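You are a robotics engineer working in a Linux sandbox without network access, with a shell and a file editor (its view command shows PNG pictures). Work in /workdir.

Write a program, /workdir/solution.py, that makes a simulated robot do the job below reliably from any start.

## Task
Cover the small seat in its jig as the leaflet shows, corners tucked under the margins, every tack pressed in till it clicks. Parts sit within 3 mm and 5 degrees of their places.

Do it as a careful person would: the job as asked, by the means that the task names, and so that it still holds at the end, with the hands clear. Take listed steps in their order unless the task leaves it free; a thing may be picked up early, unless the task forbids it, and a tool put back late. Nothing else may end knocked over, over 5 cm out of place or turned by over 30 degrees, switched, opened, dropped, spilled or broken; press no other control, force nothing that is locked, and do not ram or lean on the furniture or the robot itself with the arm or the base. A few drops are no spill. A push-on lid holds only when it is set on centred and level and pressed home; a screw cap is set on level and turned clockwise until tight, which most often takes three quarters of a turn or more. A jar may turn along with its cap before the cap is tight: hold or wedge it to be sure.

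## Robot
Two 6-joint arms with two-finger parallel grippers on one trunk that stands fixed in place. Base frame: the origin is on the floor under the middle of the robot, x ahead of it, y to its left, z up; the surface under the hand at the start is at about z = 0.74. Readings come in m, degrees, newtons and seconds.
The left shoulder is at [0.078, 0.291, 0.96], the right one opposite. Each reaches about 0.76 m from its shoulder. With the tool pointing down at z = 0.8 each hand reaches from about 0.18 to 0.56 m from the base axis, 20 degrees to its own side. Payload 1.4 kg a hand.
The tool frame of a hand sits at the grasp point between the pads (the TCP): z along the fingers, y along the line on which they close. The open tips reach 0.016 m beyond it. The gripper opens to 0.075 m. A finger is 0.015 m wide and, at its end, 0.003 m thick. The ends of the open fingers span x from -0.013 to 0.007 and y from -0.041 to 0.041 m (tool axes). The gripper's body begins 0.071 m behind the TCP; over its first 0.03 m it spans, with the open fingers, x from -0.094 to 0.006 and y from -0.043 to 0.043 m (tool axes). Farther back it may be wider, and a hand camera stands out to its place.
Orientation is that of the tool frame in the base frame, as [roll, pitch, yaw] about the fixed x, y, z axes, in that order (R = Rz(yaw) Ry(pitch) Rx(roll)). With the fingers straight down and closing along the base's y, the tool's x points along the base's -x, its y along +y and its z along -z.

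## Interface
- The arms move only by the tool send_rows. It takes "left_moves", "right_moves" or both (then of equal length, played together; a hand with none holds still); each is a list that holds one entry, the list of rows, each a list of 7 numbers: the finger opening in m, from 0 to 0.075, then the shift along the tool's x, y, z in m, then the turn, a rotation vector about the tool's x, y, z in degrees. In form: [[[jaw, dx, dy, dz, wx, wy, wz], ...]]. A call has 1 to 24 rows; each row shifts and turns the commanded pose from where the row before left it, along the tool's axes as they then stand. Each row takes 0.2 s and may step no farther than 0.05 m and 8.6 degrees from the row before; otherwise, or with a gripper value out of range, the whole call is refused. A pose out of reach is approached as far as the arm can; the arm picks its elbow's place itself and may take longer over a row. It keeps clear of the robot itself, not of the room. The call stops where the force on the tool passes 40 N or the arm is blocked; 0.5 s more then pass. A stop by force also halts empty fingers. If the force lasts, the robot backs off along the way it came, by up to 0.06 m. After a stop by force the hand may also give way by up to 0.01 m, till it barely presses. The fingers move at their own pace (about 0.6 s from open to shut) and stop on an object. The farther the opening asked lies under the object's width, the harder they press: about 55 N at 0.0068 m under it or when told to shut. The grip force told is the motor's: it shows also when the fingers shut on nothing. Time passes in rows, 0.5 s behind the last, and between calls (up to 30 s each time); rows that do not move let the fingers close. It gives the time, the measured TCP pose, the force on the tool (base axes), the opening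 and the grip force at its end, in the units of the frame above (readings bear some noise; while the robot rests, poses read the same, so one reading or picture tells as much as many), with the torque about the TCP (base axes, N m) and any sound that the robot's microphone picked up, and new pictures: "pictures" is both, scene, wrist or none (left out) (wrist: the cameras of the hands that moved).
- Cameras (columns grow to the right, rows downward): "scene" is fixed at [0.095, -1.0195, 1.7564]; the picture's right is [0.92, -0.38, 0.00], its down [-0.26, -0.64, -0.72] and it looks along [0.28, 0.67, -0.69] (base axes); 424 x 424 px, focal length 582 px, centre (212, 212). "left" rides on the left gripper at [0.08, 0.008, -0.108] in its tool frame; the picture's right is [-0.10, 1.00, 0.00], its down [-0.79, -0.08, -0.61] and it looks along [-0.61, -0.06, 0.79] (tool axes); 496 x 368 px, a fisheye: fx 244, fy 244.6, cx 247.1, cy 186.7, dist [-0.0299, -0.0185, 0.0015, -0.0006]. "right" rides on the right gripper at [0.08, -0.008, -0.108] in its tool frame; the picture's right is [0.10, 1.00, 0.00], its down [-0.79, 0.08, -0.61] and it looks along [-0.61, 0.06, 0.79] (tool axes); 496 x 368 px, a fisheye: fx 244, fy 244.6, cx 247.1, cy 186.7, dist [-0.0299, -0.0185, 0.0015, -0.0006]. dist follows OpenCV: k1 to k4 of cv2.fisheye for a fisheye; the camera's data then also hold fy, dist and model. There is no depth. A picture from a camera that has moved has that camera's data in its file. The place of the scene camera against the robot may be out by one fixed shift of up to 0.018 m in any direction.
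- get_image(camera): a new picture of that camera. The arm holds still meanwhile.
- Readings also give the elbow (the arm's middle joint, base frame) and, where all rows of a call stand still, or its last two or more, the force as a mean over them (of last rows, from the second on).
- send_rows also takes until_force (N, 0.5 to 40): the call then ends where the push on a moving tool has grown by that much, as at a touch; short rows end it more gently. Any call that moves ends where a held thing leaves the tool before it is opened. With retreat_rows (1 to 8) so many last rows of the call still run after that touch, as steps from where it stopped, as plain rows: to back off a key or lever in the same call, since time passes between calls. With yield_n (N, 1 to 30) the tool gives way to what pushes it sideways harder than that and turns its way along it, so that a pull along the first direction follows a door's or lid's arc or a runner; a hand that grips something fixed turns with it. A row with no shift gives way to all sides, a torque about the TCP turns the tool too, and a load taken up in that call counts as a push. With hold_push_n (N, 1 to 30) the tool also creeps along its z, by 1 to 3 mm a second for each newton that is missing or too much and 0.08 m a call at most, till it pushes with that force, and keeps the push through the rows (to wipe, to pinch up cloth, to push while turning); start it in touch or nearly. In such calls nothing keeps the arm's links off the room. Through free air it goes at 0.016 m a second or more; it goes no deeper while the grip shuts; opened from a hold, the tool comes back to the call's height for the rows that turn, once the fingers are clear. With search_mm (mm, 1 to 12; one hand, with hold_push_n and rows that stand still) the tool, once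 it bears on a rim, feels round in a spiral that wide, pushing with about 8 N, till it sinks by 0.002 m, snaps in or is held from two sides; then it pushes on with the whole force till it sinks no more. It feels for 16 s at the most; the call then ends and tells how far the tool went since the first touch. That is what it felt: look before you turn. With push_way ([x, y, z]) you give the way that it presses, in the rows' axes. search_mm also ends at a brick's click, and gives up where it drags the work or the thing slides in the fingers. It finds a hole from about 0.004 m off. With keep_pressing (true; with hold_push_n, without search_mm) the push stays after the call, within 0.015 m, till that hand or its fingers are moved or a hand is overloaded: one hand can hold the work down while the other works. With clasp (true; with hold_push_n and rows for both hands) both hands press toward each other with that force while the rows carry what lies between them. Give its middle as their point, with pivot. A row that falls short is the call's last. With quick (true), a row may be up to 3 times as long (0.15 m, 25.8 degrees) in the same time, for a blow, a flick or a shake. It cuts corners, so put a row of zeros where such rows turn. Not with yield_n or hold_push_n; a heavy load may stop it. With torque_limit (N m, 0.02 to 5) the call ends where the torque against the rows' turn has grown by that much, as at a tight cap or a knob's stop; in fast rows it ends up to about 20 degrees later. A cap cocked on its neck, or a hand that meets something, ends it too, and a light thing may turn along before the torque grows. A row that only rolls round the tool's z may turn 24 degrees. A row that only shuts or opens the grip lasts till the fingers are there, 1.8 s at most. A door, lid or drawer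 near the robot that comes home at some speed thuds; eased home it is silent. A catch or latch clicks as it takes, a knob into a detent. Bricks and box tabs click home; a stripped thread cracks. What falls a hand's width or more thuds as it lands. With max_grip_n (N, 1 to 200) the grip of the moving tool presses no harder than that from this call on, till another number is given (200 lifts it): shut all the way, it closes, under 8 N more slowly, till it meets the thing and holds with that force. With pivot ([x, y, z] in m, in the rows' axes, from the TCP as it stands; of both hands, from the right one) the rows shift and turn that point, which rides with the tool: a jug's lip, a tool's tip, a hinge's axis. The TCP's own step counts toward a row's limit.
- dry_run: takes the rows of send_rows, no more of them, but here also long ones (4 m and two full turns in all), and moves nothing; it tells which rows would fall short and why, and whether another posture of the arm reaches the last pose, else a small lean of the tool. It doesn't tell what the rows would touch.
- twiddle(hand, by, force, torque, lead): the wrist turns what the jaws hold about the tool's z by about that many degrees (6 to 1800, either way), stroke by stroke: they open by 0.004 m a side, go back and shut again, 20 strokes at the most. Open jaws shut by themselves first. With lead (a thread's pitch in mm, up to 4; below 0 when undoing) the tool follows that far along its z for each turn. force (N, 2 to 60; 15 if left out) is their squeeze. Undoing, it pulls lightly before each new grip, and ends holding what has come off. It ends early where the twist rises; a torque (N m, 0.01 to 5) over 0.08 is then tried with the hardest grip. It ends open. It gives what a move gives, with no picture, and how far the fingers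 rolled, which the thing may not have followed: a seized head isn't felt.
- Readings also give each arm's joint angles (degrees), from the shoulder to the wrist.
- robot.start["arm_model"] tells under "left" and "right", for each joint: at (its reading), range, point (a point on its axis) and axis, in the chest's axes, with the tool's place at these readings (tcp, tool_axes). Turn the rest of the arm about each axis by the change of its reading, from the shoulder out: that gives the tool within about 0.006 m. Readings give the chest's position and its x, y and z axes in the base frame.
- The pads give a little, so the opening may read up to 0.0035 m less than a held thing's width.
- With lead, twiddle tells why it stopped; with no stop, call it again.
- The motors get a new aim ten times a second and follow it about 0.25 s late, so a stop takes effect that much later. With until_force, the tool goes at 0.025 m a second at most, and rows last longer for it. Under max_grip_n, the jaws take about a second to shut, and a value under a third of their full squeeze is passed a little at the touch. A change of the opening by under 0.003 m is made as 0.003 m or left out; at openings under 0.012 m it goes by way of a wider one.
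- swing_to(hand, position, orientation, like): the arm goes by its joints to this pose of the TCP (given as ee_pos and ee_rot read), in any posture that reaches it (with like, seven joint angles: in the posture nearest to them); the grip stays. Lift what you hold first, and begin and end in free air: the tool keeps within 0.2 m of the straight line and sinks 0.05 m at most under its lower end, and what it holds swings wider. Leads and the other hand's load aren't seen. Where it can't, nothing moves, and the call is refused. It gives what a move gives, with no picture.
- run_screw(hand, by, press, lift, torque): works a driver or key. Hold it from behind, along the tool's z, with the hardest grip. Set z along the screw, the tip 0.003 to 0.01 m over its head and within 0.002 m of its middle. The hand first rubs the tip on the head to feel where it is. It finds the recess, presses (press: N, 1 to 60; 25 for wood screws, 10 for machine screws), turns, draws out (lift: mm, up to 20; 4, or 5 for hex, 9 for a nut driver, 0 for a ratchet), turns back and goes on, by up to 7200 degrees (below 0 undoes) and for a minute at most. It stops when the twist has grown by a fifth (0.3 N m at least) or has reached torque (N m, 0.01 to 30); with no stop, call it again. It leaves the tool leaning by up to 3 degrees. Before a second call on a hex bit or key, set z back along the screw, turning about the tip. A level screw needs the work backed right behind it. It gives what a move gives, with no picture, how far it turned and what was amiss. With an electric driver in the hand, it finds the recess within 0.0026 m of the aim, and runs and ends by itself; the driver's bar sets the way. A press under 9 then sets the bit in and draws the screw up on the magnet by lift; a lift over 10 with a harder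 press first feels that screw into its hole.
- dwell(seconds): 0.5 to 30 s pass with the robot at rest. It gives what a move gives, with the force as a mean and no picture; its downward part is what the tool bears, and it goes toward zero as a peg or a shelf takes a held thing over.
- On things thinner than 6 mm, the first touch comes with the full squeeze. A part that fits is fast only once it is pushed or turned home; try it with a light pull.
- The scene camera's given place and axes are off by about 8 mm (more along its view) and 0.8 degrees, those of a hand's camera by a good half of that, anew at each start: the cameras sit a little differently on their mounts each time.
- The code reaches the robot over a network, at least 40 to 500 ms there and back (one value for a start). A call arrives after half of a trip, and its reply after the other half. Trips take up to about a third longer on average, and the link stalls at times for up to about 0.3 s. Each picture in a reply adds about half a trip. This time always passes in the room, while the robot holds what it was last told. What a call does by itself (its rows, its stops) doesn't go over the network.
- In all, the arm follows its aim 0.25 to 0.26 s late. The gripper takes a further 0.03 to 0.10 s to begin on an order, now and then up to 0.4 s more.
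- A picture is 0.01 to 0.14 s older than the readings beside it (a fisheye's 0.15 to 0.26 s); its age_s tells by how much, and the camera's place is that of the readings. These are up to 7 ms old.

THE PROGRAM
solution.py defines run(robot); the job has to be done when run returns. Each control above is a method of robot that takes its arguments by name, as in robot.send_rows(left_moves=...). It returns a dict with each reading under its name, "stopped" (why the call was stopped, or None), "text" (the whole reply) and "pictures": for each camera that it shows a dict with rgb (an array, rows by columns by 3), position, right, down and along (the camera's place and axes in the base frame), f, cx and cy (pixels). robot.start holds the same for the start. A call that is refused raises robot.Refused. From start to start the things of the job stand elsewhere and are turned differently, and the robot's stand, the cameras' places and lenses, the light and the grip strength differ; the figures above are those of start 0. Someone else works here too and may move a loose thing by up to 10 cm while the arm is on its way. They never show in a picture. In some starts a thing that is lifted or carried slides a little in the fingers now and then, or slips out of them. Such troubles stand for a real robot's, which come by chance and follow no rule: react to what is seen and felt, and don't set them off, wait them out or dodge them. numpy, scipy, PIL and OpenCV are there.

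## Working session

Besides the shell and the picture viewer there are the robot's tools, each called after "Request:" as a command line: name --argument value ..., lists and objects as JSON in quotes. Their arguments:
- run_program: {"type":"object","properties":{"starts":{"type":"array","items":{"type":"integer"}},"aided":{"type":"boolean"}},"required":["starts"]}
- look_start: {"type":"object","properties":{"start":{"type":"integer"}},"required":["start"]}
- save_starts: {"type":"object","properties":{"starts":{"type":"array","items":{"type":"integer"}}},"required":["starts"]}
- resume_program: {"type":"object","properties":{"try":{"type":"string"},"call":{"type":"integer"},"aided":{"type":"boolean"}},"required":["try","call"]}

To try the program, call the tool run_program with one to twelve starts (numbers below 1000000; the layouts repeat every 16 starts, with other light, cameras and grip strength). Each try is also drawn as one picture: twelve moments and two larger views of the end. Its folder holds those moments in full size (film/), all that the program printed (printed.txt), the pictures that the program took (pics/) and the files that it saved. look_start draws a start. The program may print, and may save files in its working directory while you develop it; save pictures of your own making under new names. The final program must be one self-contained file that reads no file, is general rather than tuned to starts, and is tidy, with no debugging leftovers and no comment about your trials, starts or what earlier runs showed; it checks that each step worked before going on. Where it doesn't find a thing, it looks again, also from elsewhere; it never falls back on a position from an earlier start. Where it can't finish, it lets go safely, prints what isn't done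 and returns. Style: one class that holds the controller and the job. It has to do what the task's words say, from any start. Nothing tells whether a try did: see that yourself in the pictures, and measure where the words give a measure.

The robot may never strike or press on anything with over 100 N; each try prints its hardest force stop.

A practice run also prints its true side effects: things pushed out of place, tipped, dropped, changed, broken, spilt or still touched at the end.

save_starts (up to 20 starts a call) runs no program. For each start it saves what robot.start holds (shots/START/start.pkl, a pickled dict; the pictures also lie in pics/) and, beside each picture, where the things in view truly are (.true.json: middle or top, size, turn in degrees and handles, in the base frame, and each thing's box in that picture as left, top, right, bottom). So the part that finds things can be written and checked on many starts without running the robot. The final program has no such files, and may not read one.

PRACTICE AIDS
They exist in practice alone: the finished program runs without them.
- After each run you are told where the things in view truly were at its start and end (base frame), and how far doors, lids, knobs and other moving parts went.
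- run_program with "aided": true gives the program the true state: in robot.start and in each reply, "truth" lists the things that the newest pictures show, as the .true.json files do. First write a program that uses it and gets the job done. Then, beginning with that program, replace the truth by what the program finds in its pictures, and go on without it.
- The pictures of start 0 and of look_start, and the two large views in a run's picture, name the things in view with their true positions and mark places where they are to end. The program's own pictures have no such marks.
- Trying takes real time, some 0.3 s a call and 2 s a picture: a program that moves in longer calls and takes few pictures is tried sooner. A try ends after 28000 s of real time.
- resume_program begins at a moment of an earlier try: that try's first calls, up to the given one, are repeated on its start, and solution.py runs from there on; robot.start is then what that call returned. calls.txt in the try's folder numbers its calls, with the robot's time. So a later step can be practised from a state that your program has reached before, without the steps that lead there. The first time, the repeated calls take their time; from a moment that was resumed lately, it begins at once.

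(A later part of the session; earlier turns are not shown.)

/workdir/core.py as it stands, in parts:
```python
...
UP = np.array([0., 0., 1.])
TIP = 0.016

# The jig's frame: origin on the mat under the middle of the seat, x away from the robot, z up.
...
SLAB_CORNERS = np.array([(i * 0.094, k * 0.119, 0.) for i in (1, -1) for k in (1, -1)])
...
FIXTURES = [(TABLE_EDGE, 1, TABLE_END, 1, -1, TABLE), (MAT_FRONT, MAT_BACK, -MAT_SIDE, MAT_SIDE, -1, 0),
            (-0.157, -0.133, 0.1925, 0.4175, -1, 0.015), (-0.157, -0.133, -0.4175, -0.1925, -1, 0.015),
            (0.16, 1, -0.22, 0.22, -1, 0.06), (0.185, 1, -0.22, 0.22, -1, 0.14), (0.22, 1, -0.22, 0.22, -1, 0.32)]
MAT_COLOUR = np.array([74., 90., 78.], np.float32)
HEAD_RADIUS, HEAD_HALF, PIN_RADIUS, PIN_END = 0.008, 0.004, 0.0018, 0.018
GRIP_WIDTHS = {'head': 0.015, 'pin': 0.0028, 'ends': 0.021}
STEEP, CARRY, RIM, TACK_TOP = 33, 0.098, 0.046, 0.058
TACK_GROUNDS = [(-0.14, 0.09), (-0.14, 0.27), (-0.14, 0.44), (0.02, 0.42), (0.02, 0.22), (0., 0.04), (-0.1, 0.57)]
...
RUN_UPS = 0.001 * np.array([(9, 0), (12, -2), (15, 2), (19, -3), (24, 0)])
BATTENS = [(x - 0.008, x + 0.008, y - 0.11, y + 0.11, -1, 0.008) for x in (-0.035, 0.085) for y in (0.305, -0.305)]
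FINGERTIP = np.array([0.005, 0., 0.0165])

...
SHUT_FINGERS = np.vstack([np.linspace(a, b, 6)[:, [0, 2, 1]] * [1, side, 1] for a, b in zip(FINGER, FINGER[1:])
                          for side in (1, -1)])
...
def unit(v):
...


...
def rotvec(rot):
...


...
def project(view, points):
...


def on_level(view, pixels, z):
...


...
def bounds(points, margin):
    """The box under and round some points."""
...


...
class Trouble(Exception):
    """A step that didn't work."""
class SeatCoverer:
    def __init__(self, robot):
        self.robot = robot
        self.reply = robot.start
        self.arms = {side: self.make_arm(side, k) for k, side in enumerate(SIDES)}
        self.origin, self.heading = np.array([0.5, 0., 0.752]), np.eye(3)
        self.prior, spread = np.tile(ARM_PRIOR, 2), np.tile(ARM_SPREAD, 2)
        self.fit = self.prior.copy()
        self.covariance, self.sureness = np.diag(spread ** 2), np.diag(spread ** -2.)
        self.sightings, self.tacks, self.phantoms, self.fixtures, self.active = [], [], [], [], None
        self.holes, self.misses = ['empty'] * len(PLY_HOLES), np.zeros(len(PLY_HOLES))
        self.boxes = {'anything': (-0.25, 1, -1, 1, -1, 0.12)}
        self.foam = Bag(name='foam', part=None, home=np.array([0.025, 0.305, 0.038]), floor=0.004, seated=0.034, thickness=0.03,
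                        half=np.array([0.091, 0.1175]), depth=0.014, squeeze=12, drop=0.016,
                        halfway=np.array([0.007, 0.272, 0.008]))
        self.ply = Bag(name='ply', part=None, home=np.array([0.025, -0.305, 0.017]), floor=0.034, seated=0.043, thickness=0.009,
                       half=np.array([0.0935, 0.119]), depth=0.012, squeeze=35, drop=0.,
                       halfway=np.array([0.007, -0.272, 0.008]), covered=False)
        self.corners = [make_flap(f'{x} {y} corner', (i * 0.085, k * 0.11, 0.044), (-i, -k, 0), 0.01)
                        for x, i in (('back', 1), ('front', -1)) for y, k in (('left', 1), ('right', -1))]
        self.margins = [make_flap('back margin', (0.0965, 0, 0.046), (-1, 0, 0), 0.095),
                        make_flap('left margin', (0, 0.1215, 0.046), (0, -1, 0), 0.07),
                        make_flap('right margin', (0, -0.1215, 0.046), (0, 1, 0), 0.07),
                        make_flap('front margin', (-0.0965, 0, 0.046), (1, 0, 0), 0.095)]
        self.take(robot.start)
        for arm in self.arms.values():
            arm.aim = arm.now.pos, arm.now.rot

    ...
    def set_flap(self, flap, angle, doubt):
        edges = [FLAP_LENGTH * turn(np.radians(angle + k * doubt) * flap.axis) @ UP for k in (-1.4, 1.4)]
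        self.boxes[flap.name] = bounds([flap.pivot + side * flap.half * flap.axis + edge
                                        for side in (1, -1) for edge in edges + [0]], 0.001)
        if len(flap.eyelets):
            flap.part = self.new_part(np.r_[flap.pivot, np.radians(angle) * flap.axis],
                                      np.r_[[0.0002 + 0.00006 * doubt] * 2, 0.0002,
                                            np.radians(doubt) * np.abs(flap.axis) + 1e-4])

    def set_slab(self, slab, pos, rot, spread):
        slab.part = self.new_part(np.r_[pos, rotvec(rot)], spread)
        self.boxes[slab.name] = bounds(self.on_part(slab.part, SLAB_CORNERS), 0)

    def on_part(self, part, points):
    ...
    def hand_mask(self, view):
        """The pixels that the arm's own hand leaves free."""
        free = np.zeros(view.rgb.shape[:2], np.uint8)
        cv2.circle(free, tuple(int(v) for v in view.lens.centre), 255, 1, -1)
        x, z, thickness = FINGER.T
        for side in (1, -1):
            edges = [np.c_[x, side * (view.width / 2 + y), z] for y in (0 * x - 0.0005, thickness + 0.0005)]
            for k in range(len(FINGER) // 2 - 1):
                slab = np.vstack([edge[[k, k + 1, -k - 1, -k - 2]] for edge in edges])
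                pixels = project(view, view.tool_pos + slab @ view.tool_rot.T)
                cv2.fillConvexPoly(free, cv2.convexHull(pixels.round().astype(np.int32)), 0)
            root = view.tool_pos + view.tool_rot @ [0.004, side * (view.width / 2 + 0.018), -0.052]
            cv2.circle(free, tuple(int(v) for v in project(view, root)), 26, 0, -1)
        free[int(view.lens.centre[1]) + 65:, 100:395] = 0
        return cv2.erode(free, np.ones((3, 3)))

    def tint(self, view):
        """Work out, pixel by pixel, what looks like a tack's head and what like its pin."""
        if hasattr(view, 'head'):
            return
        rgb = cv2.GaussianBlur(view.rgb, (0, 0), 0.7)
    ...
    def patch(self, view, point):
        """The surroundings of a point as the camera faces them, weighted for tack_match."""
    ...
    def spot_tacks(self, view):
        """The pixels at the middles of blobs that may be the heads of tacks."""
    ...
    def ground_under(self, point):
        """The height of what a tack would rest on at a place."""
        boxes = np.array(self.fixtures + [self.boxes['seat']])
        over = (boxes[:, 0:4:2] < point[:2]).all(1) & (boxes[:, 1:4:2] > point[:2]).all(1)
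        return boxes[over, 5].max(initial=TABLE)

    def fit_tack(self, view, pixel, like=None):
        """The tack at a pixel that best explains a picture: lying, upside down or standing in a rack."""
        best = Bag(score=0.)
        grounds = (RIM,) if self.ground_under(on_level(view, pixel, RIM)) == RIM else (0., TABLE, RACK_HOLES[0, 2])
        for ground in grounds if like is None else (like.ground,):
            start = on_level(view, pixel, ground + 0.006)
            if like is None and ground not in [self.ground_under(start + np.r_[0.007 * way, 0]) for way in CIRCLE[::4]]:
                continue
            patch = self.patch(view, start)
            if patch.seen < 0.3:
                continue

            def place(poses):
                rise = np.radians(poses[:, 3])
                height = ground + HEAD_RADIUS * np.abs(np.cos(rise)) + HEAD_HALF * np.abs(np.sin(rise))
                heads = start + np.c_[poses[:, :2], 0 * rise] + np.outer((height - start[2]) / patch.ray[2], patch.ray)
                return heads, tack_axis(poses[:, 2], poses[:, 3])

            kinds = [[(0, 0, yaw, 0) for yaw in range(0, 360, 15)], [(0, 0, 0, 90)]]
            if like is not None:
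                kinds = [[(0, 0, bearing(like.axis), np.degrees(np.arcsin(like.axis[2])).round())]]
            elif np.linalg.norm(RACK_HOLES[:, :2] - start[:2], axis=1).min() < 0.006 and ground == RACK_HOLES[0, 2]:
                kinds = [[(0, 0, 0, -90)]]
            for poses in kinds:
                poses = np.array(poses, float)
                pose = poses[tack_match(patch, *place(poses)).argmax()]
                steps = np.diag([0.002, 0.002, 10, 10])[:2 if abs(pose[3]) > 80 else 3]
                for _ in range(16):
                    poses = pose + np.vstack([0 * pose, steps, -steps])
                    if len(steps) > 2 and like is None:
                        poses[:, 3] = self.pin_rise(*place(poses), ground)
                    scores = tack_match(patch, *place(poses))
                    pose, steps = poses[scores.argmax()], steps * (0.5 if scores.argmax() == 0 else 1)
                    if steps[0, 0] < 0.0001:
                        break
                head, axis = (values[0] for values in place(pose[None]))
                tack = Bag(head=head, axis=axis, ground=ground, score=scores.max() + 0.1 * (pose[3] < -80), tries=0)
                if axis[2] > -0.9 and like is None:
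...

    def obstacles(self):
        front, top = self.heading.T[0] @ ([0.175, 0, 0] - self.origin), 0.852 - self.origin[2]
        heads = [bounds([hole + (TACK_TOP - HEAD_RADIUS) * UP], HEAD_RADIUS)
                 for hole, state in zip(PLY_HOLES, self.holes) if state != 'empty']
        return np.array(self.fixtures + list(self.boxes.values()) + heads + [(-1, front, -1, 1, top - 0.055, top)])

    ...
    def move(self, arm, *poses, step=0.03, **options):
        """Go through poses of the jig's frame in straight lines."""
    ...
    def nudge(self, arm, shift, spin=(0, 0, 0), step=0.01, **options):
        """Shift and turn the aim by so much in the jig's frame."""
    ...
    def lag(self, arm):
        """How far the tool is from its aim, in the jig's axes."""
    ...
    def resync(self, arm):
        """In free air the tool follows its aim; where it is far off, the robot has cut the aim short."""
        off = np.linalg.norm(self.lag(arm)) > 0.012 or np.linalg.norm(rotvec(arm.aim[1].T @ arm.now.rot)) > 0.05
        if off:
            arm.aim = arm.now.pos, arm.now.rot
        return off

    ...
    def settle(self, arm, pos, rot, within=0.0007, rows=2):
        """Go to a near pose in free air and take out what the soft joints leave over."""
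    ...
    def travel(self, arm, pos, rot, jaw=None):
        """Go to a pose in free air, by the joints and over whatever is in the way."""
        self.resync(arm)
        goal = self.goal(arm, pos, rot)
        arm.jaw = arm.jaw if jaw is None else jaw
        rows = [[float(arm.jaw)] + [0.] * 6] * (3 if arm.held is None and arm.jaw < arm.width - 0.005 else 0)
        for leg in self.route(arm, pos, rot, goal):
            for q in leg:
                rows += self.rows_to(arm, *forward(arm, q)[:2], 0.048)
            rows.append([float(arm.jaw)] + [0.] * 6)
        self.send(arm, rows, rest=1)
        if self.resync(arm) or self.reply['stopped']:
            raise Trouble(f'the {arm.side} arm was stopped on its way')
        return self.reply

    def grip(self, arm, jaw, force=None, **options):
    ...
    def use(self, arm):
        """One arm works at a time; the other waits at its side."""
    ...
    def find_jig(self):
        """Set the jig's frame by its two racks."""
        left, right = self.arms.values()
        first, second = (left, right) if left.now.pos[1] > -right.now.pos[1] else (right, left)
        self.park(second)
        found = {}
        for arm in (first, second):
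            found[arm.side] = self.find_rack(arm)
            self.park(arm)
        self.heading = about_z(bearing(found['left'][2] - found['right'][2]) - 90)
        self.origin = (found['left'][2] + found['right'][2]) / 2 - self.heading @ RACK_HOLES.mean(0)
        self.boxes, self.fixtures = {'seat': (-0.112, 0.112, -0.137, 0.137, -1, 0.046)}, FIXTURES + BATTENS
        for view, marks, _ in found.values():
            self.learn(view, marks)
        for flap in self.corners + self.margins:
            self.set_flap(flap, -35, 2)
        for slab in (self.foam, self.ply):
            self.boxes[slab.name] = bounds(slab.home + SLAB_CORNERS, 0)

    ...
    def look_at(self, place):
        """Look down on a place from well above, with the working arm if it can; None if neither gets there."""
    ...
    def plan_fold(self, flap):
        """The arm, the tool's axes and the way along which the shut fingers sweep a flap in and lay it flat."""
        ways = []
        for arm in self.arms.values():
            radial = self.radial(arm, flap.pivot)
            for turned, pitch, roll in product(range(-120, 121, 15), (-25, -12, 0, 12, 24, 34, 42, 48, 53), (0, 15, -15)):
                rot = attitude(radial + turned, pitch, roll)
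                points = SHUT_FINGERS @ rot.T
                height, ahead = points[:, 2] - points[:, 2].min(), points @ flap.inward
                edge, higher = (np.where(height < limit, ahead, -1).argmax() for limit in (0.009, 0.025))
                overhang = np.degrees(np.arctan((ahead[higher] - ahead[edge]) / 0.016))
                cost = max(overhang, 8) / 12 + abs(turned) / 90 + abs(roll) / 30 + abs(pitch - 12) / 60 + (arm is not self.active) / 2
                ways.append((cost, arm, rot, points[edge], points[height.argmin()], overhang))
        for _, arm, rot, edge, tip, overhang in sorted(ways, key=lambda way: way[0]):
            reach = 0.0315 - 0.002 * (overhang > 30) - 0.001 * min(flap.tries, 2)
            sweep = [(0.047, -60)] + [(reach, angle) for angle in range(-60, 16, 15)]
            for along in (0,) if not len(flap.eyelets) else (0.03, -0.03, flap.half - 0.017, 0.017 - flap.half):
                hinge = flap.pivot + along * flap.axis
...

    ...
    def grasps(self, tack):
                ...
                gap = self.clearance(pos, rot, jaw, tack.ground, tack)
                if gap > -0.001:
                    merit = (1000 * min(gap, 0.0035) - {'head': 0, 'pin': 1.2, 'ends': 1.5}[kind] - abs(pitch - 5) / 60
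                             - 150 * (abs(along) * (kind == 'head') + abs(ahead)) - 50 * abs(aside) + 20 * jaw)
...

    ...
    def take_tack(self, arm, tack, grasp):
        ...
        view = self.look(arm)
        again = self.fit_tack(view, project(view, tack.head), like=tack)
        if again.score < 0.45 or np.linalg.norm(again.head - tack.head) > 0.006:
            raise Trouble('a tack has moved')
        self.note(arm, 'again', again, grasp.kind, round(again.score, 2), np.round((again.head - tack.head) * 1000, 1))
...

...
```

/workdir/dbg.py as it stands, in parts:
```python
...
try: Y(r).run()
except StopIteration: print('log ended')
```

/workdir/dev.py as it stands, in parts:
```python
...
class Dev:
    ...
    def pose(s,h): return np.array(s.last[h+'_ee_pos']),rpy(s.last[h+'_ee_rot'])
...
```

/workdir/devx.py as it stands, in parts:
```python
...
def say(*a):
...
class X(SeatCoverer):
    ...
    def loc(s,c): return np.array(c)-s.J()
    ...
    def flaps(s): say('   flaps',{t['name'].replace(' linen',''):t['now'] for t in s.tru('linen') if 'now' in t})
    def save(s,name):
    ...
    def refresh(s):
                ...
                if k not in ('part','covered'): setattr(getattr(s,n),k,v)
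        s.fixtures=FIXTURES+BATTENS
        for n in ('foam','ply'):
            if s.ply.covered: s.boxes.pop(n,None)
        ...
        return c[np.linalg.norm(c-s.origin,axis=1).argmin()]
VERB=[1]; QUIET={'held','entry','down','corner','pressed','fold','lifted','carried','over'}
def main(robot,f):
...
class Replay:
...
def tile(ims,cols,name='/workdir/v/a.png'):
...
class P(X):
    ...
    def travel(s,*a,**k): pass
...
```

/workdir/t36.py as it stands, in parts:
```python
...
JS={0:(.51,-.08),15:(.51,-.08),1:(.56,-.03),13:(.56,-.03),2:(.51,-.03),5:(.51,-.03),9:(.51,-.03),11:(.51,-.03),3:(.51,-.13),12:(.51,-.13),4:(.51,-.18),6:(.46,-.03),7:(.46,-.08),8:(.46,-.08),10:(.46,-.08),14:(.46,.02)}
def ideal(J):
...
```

```bash
cd /workdir && cat > dbg2.py <<'E'
"dbg2.py RUN: replay; show pictures where take_tack says moved"
import os,sys
from_runs=sys.argv[1:]
os.environ['CORE']=f'/workdir/runs/{from_runs[0]}'
from devx import *
import devx,core
core.print=lambda *a:None; devx.say=lambda *a:None; VERB[0]=0
ims=[]
class Y(X):
    def fit_tack(s,view,pixel,like=None):
        t=X.fit_tack(s,view,pixel,like)
        if like is not None and (t.score<0.6 or np.linalg.norm(t.head-like.head)>0.004):
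            print(s.robot.n,round(t.score,2),np.round((getattr(t,'head',like.head)-like.head)*1000,1),'seen',round(s.patch(view,like.head).seen,2))
            x,y=project(view,like.head).astype(int)
            rgb=(255*(view.rgb/255)**0.7).astype(np.uint8); m=rgb.copy(); m[view.free==0]//=3; m[...,0]=np.maximum(m[...,0],(255*view.head*view.free).astype(np.uint8))
            cv2.circle(rgb,(int(x),int(y)),1,(255,0,0),-1)
            ims.extend(cv2.resize(cv2.getRectSubPix(i,(100,100),(float(x),float(y))),None,fx=2.5,fy=2.5) for i in (rgb,m))
        return t
for run in from_runs:
    try: Y(Replay(run)).run()
    except StopIteration: print('log ended')
tile(ims,4)
E
python dbg2.py 043_start6 043_start5
```

```text
273 1.07 [-11.   -4.5   0. ] seen 0.71
568 1.05 [-11.5  -5.    0. ] seen 0.65
544 1.13 [ 3.5 -6.   0. ] seen 1.0
```

View /workdir/v/a.png

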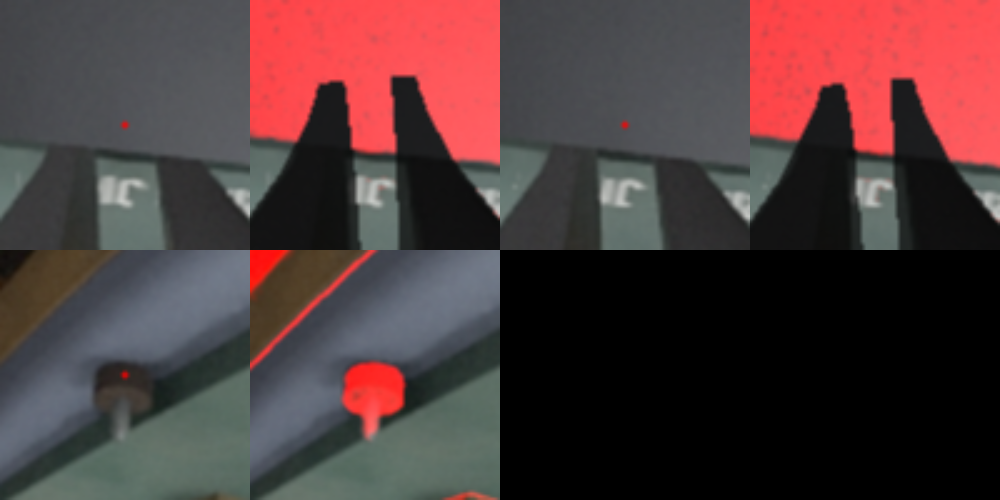

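```bash
cd /workdir && cp core.py old_core8.py && python - <<'E'
s=open('core.py').read()
def rep(a,b,n=1):
    global s
    assert s.count(a)==n,(a,s.count(a))
    s=s.replace(a,b)
# body mask
rep('''        free[int(view.lens.centre[1]) + 65:, 100:395] = 0
''','''        free[int(view.lens.centre[1]) + 65:, 100:395] = 0
        _, front, _, _, _, top = self.shelf()
        if view.pos[2] > top:
            rows, columns = np.mgrid[:free.shape[0]:4, :free.shape[1]:4]
            ahead = (on_level(view, np.stack([columns, rows], -1) + 1.5, top)[..., 0] - front).clip(-1, 1)
            free[cv2.resize(ahead, free.shape[::-1]) < 0] = 0
''')
rep('''        """The pixels that the arm's own hand leaves free."""''','''        """The pixels that the arm's own hand and the robot's body leave free."""''')
rep('''    def obstacles(self):
        front, top = self.heading.T[0] @ ([0.175, 0, 0] - self.origin), 0.852 - self.origin[2]
''','''    def shelf(self):
        """The box of the robot's own front."""
        front, _, top = self.heading.T @ (SHELF - self.origin)
        return -1, front, -1, 1, top - 0.055, top

    def obstacles(self):
''')
rep('''list(self.boxes.values()) + heads + [(-1, front, -1, 1, top - 0.055, top)])''','''sum(self.boxes.values(), []) + heads + [self.shelf()])''')
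rep('''TIP = 0.016
''','''SHELF = np.array([0.175, 0., 0.852])
''')
# boxes as lists
rep("self.boxes = {'anything': (-0.25, 1, -1, 1, -1, 0.12)}","self.boxes = {'anything': [(-0.25, 1, -1, 1, -1, 0.12)]}")
rep('''        self.boxes[flap.name] = bounds([flap.pivot + side * flap.half * flap.axis + edge
                                        for side in (1, -1) for edge in edges + [0]], 0.001)''','''        self.boxes[flap.name] = [bounds([flap.pivot + side * flap.half * flap.axis + edge
                                         for side in (1, -1) for edge in edges + [0]], 0.001)]''')
rep('''        self.boxes[slab.name] = bounds(self.on_part(slab.part, SLAB_CORNERS), 0)''','''        self.boxes[slab.name] = [bounds(self.on_part(slab.part, (SLAB_CORNERS + SLAB_CORNERS[0] * [i, k, 0]) / 4), 0)
                                 for i, k in product((-3, -1, 1, 3), repeat=2)]''')
rep("self.boxes[slab.name] = bounds(slab.home + SLAB_CORNERS, 0)","self.boxes[slab.name] = [bounds(slab.home + SLAB_CORNERS, 0)]")
rep("self.boxes, self.fixtures = {'seat': (-0.112, 0.112, -0.137, 0.137, -1, 0.046)}, FIXTURES + BATTENS","self.boxes = {'fixtures': FIXTURES}")
rep("np.array(self.fixtures + sum(","np.array(sum(")
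rep("boxes = np.array(self.fixtures + [self.boxes['seat']])","boxes = np.array(FIXTURES)")
rep("np.array(self.fixtures + [self.boxes['seat']])","np.array(FIXTURES)")
rep("self.phantoms, self.fixtures, self.active = [], [], [], [], None","self.phantoms, self.active = [], [], [], None")
rep('''BATTENS = [(x - 0.008, x + 0.008, y - 0.11, y + 0.11, -1, 0.008) for x in (-0.035, 0.085) for y in (0.305, -0.305)]
''','')
rep('''(0.22, 1, -0.22, 0.22, -1, 0.32)]
''','''(0.22, 1, -0.22, 0.22, -1, 0.32),
            (-0.112, 0.112, -0.137, 0.137, -1, 0.046),
            *((x - 0.008, x + 0.008, y - 0.11, y + 0.11, -1, 0.008) for x in (-0.035, 0.085) for y in (0.305, -0.305))]
''')
# travel
rep('''        if self.resync(arm) or self.reply['stopped']:
            raise Trouble(f'the {arm.side} arm was stopped on its way')
        return self.reply
''','''        if self.resync(arm) > 2 or self.reply['stopped']:
            raise Trouble(f'the {arm.side} arm was stopped on its way')
''')
rep('''        """In free air the tool follows its aim; where it is far off, the robot has cut the aim short."""
        off = np.linalg.norm(self.lag(arm)) > 0.012 or np.linalg.norm(rotvec(arm.aim[1].T @ arm.now.rot)) > 0.05
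        if off:
''','''        """In free air the tool follows its aim; where it is far off (over 1), the robot has cut the aim short."""
        off = max(np.linalg.norm(self.lag(arm)) / 0.012, np.linalg.norm(rotvec(arm.aim[1].T @ arm.now.rot)) / 0.05)
        if off > 1:
''')
# again
rep('''        again = self.fit_tack(view, project(view, tack.head), like=tack)
        if again.score < 0.45 or np.linalg.norm(again.head - tack.head) > 0.006:
''','''        hidden = self.patch(view, tack.head).seen < 0.45
        again = tack if hidden else self.fit_tack(view, project(view, tack.head), like=tack)
        if again.score < 0.45 or np.linalg.norm(again.head - tack.head) > (0.009 if again.score > 0.8 else 0.006):
''')
rep("                if gap > -0.001:\n","                if gap > -0.001 - 0.0004 * min(tack.tries, 3):\n")
# tipped tacks
rep('''            kinds = [[(0, 0, yaw, 0) for yaw in range(0, 360, 15)], [(0, 0, 0, 90)]]
''','''            kinds = [[(0, 0, yaw, rise) for yaw in range(0, 360, 15)] for rise in (0, TIPPED)] + [[(0, 0, 0, 90)]]
''')
rep("                    if len(steps) > 2 and like is None:","                    if 0 <= pose[3] < 80 and like is None:")
rep("STEEP, CARRY, RIM, TACK_TOP = 33, 0.098, 0.046, 0.058","STEEP, TIPPED, CARRY, RIM, TACK_TOP = 33, -29, 0.098, 0.046, 0.058")
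rep('''best explains a picture: lying, upside down or standing in a rack."""''','''best explains a picture: lying, tipped onto its point, upside down or in a rack."""''')
open('core.py','w').write(s)
d=open('devx.py').read()
d=d.replace("        s.fixtures=FIXTURES+BATTENS\n","""        s.boxes={k:(v if isinstance(v,list) else [v]) for k,v in s.boxes.items() if k not in ('seat','fixtures')}; s.boxes={'fixtures':FIXTURES,**s.boxes}; s.fixtures=FIXTURES
""")
open('devx.py','w').write(d)
E
grep -n "TIP\b" core.py | head; grep -n "self.travel(.*)\[" core.py; grep -n "return self.travel\|= self.travel" core.py
cat > t40.py <<'E'
"refit all inspected tacks of logged runs with the present core; compare with truth"
from devx import *
import devx,core,importlib.util,glob
core.print=lambda *a:None; devx.say=lambda *a:None; VERB[0]=0
import old_core8 as old
old.print=lambda *a:None
ims=[]; st={}
class Y(old.SeatCoverer):
    J=X.J; loc=X.loc
    def note_tacks(s,view,place):
        old.SeatCoverer.note_tacks(s,view,place)
        n=SeatCoverer.__new__(SeatCoverer); vars(n).update(vars(s))
        v=Bag(**{k:x for k,x in vars(view).items() if k not in('head','pin')}); v.free=n.hand_mask(v)
        if (v.free!=view.free).mean()>0.1 and len(ims)<6:
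            m=(255*(view.rgb/255)**0.7).astype(np.uint8); m[cv2.morphologyEx(v.free,cv2.MORPH_GRADIENT,np.ones((2,2)))>0]=(255,0,0); ims.append(cv2.resize(m,None,fx=0.7,fy=0.7))
        TT=[t for t in s.robot.truth if 'tack' in t['name']]
        for px in n.spot_tacks(v):
            t=n.fit_tack(v,px)
            if t.score>0.6 and np.linalg.norm((t.head-place)[:2])<0.03 and TT:
                u=min(TT,key=lambda u:np.linalg.norm(s.loc(u['centre'])-t.head))
                if np.linalg.norm(s.loc(u['centre'])-t.head)<0.02:
                    k=(int(round(u['tilt'],-1)),int(round(90+np.degrees(np.arcsin(t.axis[2])),-1))); st[k]=st.get(k,0)+1
for run in sys.argv[1:]:
    try: Y(Replay(run)).run()
    except StopIteration: print('log ended')
print(st); tile(ims,3)
E
python t40.py 043_start5 043_start6 043_start7 043_start0 043_start1 043_start4
```

```text
42:FINGERTIP = np.array([0.005, 0., 0.0165])
712:            point = FINGERTIP + [0, side * (view.width / 2 + 0.0013), 0]
{(90, 90): 106, (60, 60): 2, (90, 60): 23, (180, 180): 8, (180, 60): 2}
```

View /workdir/v/a.png

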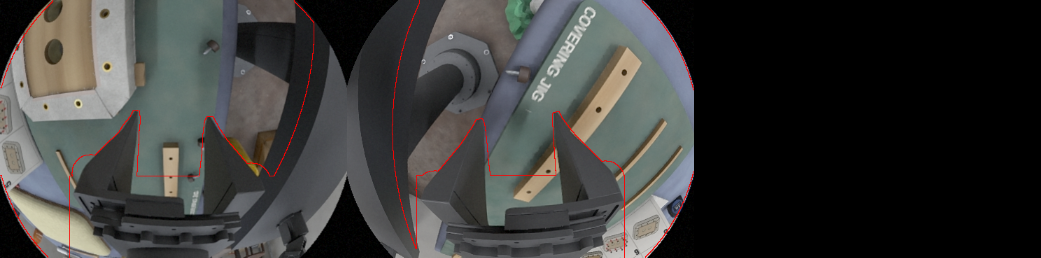

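```bash
cd /workdir && python - <<'E'
s=open('t40.py').read()
s=s.replace('''                    k=(int(round(u['tilt'],-1)),int(round(90+np.degrees(np.arcsin(t.axis[2])),-1))); st[k]=st.get(k,0)+1
''','''                    if -0.6<t.axis[2]<-0.3:
                        core.TIPPED=0; t2=n.fit_tack(v,px); core.TIPPED=-29
                        st.setdefault(int(round(u['tilt'],-1)),[]).append((round(t.score-t2.score,2),round(t.score,2),round(unit(v.pos-t.head)[2],2)))
''').replace("print(st); tile","[print(k,[tuple(map(float,x)) for x in sorted(v)]) for k,v in st.items()]; tile")
s=s.replace('''for run in sys.argv[1:]:''','''    def fit_tack(s,view,pixel,like=None):
        if like is not None and s.robot.n in (273,568):
            n=SeatCoverer.__new__(SeatCoverer); vars(n).update(vars(s)); v=Bag(**vars(view)); v.free=n.hand_mask(v); print('seen',n.patch(v,like.head).seen)
            m=(255*(view.rgb/255)**0.7).astype(np.uint8); m[cv2.morphologyEx(v.free,cv2.MORPH_GRADIENT,np.ones((2,2)))>0]=(255,0,0); ims.insert(0,cv2.resize(m,None,fx=0.7,fy=0.7))
        return old.SeatCoverer.fit_tack(s,view,pixel,like)
for run in sys.argv[1:]:''').replace("tile(ims,3)","tile(ims[:2],2)")
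open('t40.py','w').write(s)
E
python t40.py 043_start5 043_start6 043_start7 043_start0 043_start1 043_start4
```

```text
seen 0.0
seen 0.0
60 [(0.0, 1.03, 0.96), (0.06, 0.98, 0.97)]
90 [(0.0, 1.04, 0.96), (0.0, 1.1, 0.96), (0.0, 1.11, 0.97), (0.0, 1.22, 0.97), (0.01, 0.9, 0.97), (0.01, 1.05, 0.97), (0.01, 1.06, 0.93), (0.01, 1.06, 0.97), (0.01, 1.09, 0.97), (0.01, 1.13, 0.97), (0.01, 1.18, 0.96), (0.02, 1.08, 0.98), (0.02, 1.11, 0.96), (0.02, 1.22, 0.97), (0.02, 1.29, 0.96), (0.02, 1.34, 0.97), (0.03, 0.95, 0.97), (0.03, 1.23, 0.97), (0.04, 0.84, 0.97), (0.06, 1.09, 0.98), (0.08, 0.99, 0.96), (0.08, 1.17, 0.98), (0.11, 1.14, 0.97)]
180 [(0.01, 1.16, 0.97), (0.02, 1.14, 0.97)]
```

View /workdir/v/a.png

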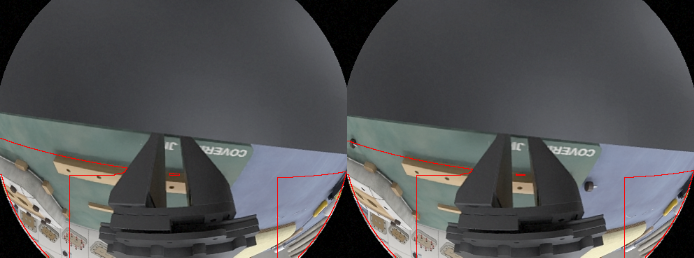

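```bash
cd /workdir && python - <<'E'
s=open('core.py').read()
def rep(a,b,n=1):
    global s
    assert s.count(a)==n,(a,s.count(a))
    s=s.replace(a,b)
rep('''            kinds = [[(0, 0, yaw, rise) for yaw in range(0, 360, 15)] for rise in (0, TIPPED)] + [[(0, 0, 0, 90)]]
''','''            kinds = [[(0, 0, yaw, 0) for yaw in range(0, 360, 15)], [(0, 0, 0, 90)]]
''')
rep("                    if 0 <= pose[3] < 80 and like is None:","                    if len(steps) > 2 and like is None:")
rep("STEEP, TIPPED, CARRY, RIM, TACK_TOP = 33, -29, 0.098, 0.046, 0.058","STEEP, CARRY, RIM, TACK_TOP = 33, 0.098, 0.046, 0.058")
rep('''best explains a picture: lying, tipped onto its point, upside down or in a rack."""''','''best explains a picture: lying, upside down or standing in a rack."""''')
open('core.py','w').write(s)
E
sed -i "s/QUIET={'held','entry','down','corner','pressed','fold',/QUIET={'held','entry','down','corner','pressed',/" devx.py
python lg.py 043_start3 139 144
cat > t41.py <<'E'
from t36 import *
for J in sorted(set(JS.values())):
    s=ideal(J); s.tacks=[]; s.active=s.arms['left']; out=[]
    for f in s.corners+s.margins: s.set_flap(f,-47,9)
    for f in s.corners+s.margins:
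        f.tries=0; s.boxes.pop(f.name)
        try:
            arm,rot,way=s.plan_fold(f); s.active=arm
            P=SHUT_FINGERS@rot.T; h=P[:,2]-P[:,2].min(); ah=P@f.inward
            e,hi=(np.where(h<l,ah,-1).argmax() for l in (0.009,0.025))
            e0=way[1]+P[e]-f.pivot
            out.append(f"{''.join(w[0] for w in f.name.split())}:{arm.side[0]} oh{np.degrees(np.arctan((ah[hi]-ah[e])/0.016)):.0f} a{np.degrees(np.arctan2(e0@f.inward,e0[2])):.0f}")
        except Trouble: out.append(f.name+' NONE')
    print(J,' '.join(out))
E
python t41.py
```

```text
139 nudge/fold/fold_flaps 4 p [-36,-105,85] lag [-2,-1,-3] 0.3 q [9,26,107,21,91,5] F [0,-1,-2] w 0.0   
140 travel/fold/fold_flaps 16 p [-153,25,107] lag [0,-1,2] 0.1 q [37,-1,147,-16,98,10] F [0,-1,-1] w 0.0   
141 settle/fold/fold_flaps 11 p [-153,25,76] lag [-1,0,1] 0.1 q [37,6,150,-26,98,10] F [-1,-1,1] w 0.0   
142 move/fold/fold_flaps 20 p [-143,24,68] lag [-62,-1,7] 10.7 q [31,11,140,-13,87,6] F [0,0,1] w 0.0 thud stopped in row 18 (right hand): the force on the tool passed its limit 
143 nudge/fold/fold_flaps 2 p [-140,25,68] lag [2,1,4] 0.9 q [31,11,141,-14,88,6] F [-4,-2,7] w 0.0   
144 nudge/fold/fold_flaps 4 p [-140,23,91] lag [3,-1,-3] 1.2 q [31,6,139,-8,88,6] F [0,0,-1] w 0.0   
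(0.46, -0.08) blc:l oh10 a-60 brc:r oh11 a-60 flc:r oh0 a-60 frc:r oh7 a-60 bm:r oh26 a-60 lm:r oh9 a-60 rm:r oh4 a-60 fm:r oh8 a-60
(0.46, -0.03) blc:l oh9 a-60 brc:r oh9 a-60 flc:r oh0 a-60 frc:r oh7 a-60 bm:r oh30 a-60 lm:l oh7 a-60 rm:r oh9 a-60 fm:r oh8 a-60
(0.46, 0.02) blc:l oh8 a-60 brc:r oh9 a-60 flc:r oh0 a-60 frc:r oh7 a-60 bm:r oh33 a-60 lm:l oh10 a-60 rm:r oh7 a-60 fm:r oh7 a-60
(0.51, -0.18) blc:r oh43 a-60 brc:r oh19 a-60 flc:r oh0 a-60 frc:r oh12 a-60 bm:r oh35 a-60 lm:r oh2 a-60 rm:r oh12 a-60 fm:r oh7 a-60
(0.51, -0.13) blc:l oh31 a-60 brc:r oh17 a-60 flc:r oh0 a-60 frc:r oh12 a-60 bm:r oh35 a-60 lm:r oh5 a-60 rm:r oh9 a-60 fm:r oh8 a-60
(0.51, -0.08) blc:l oh20 a-60 brc:r oh16 a-60 flc:r oh0 a-60 frc:r oh7 a-60 bm:r oh35 a-60 lm:r oh8 a-60 rm:r oh9 a-60 fm:r oh8 a-60
(0.51, -0.03) blc:l oh22 a-60 brc:r oh19 a-60 flc:r oh0 a-60 frc:r oh7 a-60 bm:r oh43 a-60 lm:l oh9 a-60 rm:r oh11 a-60 fm:r oh8 a-60
(0.56, -0.03) blc:l oh35 a-60 brc:r oh31 a-60 flc:r oh0 a-60 frc:r oh7 a-60 bm:r oh55 a-60 lm:l oh8 a-60 rm:r oh11 a-60 fm:r oh8 a-60
```

```bash
cd /workdir && python - <<'E'
s=open('core.py').read()
def rep(a,b,n=1):
    global s
    assert s.count(a)==n,(a,s.count(a))
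    s=s.replace(a,b)
rep('''                cost = max(overhang, 8) / 12 + abs(turned) / 90 + abs(roll) / 30 + abs(pitch - 12) / 60 + (arm is not self.active) / 2
''','''                cost = (max(overhang, 8) / 12 + 5 * max(rot[:, 2] @ flap.inward, 0) + abs(turned) / 90 + abs(roll) / 30
                        + abs(pitch - 12) / 60 + (arm is not self.active) / 2)
''')
rep('''            sweep = [(0.047, -60)] + [(reach, angle) for angle in range(-60, 16, 15)]
''','''            angles = np.linspace(-70 if overhang < 25 else -60, 15, 6)
            sweep = [(0.047, angles[0])] + [(reach, angle) for angle in angles]
''')
rep('''        """The arm, the tool's axes and the way along which the shut fingers sweep a flap in and lay it flat."""
''','''        """The arm, the tool's axes and the way along which the shut fingers sweep a flap in and lay it flat.

        Fingers that overhang the flap or point at its hinge tend to jam it.
        """
''')
open('core.py','w').write(s)
t=open('t41.py').read()
t=t.replace("a{np.degrees(np.arctan2(e0@f.inward,e0[2])):.0f}","ax{rot[:,2]@f.inward:.2f}")
open('t41.py','w').write(t)
E
python t41.py; cat mk.py; for k in 1 3 4 7; do grep 'found' runs/043_start$k/out.txt | tail -1 | cut -c1-20; done
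```

```text
(0.46, -0.08) blc:l oh10 ax-0.01 brc:r oh11 ax-0.02 flc:r oh3 ax0.00 frc:r oh8 ax0.04 bm:r oh26 ax-0.20 lm:r oh9 ax0.03 rm:r oh12 ax-0.00 fm:r oh13 ax-0.02
(0.46, -0.03) blc:l oh12 ax-0.04 brc:r oh21 ax-0.18 flc:r oh9 ax-0.08 frc:l oh10 ax-0.11 bm:l oh32 ax-0.37 lm:l oh12 ax-0.01 rm:r oh9 ax0.04 fm:r oh11 ax0.01
(0.46, 0.02) blc:l oh21 ax-0.18 brc:r oh12 ax-0.05 flc:r oh10 ax-0.10 frc:l oh9 ax-0.09 bm:l oh29 ax-0.28 lm:l oh10 ax0.05 rm:r oh13 ax-0.01 fm:r oh12 ax-0.01
(0.51, -0.18) blc:r oh43 ax-0.62 brc:r oh19 ax-0.23 flc:r oh2 ax0.00 frc:r oh8 ax-0.04 bm:r oh35 ax-0.55 lm:r oh11 ax0.01 rm:r oh12 ax-0.00 fm:r oh13 ax-0.01
(0.51, -0.13) blc:l oh31 ax-0.33 brc:r oh17 ax-0.19 flc:r oh1 ax0.00 frc:r oh12 ax-0.05 bm:r oh35 ax-0.53 lm:r oh9 ax-0.07 rm:r oh9 ax0.04 fm:r oh12 ax0.02
(0.51, -0.08) blc:l oh20 ax-0.13 brc:r oh16 ax-0.15 flc:r oh3 ax0.00 frc:r oh9 ax0.02 bm:r oh35 ax-0.52 lm:l oh12 ax-0.00 rm:r oh12 ax-0.01 fm:r oh12 ax-0.01
(0.51, -0.03) blc:l oh22 ax-0.17 brc:r oh19 ax-0.22 flc:r oh9 ax-0.06 frc:l oh12 ax-0.04 bm:l oh43 ax-0.64 lm:l oh13 ax-0.02 rm:r oh11 ax0.01 fm:r oh13 ax-0.03
(0.56, -0.03) blc:l oh35 ax-0.43 brc:r oh31 ax-0.33 flc:r oh8 ax-0.04 frc:r oh20 ax-0.16 bm:r oh55 ax-0.73 lm:l oh13 ax-0.03 rm:r oh11 ax0.01 fm:r oh13 ax-0.01
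"mk.py RUN CALL...: replay a run with its own core and save the states after these calls"
import os,sys
run=sys.argv[1]; os.environ['CORE']=f'/workdir/runs/{run}'
from devx import *
import devx,core
core.print=lambda *a:None; devx.say=lambda *a:None; VERB[0]=0
r=Replay(run); want=[int(a) for a in sys.argv[2:]]
class Done(BaseException): pass
class Y(X):
    def take(s,reply):
        X.take(s,reply)
        if r.n in want:
            s.save(f'/workdir/runs/{run}/c{r.n}'); print('saved',r.n,reply['time_s'],'aim off',np.round(s.lag(s.active)*1000) if s.active else '')
        if r.n>=max(want): raise Done
base=f'/workdir/runs/{run}/base.txt'
try:
    if os.path.exists(base):
        s=Y.load(r,open(base).read().strip()); s.set_tacks()
    else: Y(r).run()
except Done: pass
#83 r found [-0.0015
#89 r found [-0.0007
#118 r found [-0.002
#97 r found [-0.0012
```

```bash
cd /workdir && cat > solution.py <<'E'
import sys; sys.path.insert(0,'/workdir')
from devx import *
import time
class Y(X):
    def fold_flaps(s,flaps):
        for f in flaps:
            box=s.boxes.pop(f.name); arm,rot,way=s.plan_fold(f); s.use(arm); s.boxes[f.name]=box
            P=SHUT_FINGERS@rot.T; tip=P[P[:,2].argmin()]
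            along=(way[-1]+tip-f.pivot)@f.axis
            at=lambda out,up: f.pivot+along*f.axis-out*f.inward+up*UP-tip
            try:
                s.travel(arm,at(0.008,0.045),rot,jaw=0.)
                s.settle(arm,at(0.008,0.028),rot,within=0.002)
                s.move(arm,(at(0.018,0.022),rot),(at(0.027,0.014),rot),(at(0.027,0.009),rot),step=0.004,rest=2)
                s.nudge(arm,0.04*UP)
            except Trouble as t: say('push',t)
        s.look_at(np.array([0.01,0,RIM])); s.flaps()
        X.fold_flaps(s,flaps); s.flaps()
    def set_tacks(s): pass
def job(r):
    s=Y(r); VERB[0]=0
    try: s.run()
    finally: say(s.holes,'cpu',round(time.process_time()),'t',s.reply['time_s']); s.save('end')
def run(robot): main(robot,job)
E
```

```text
(no output)
```

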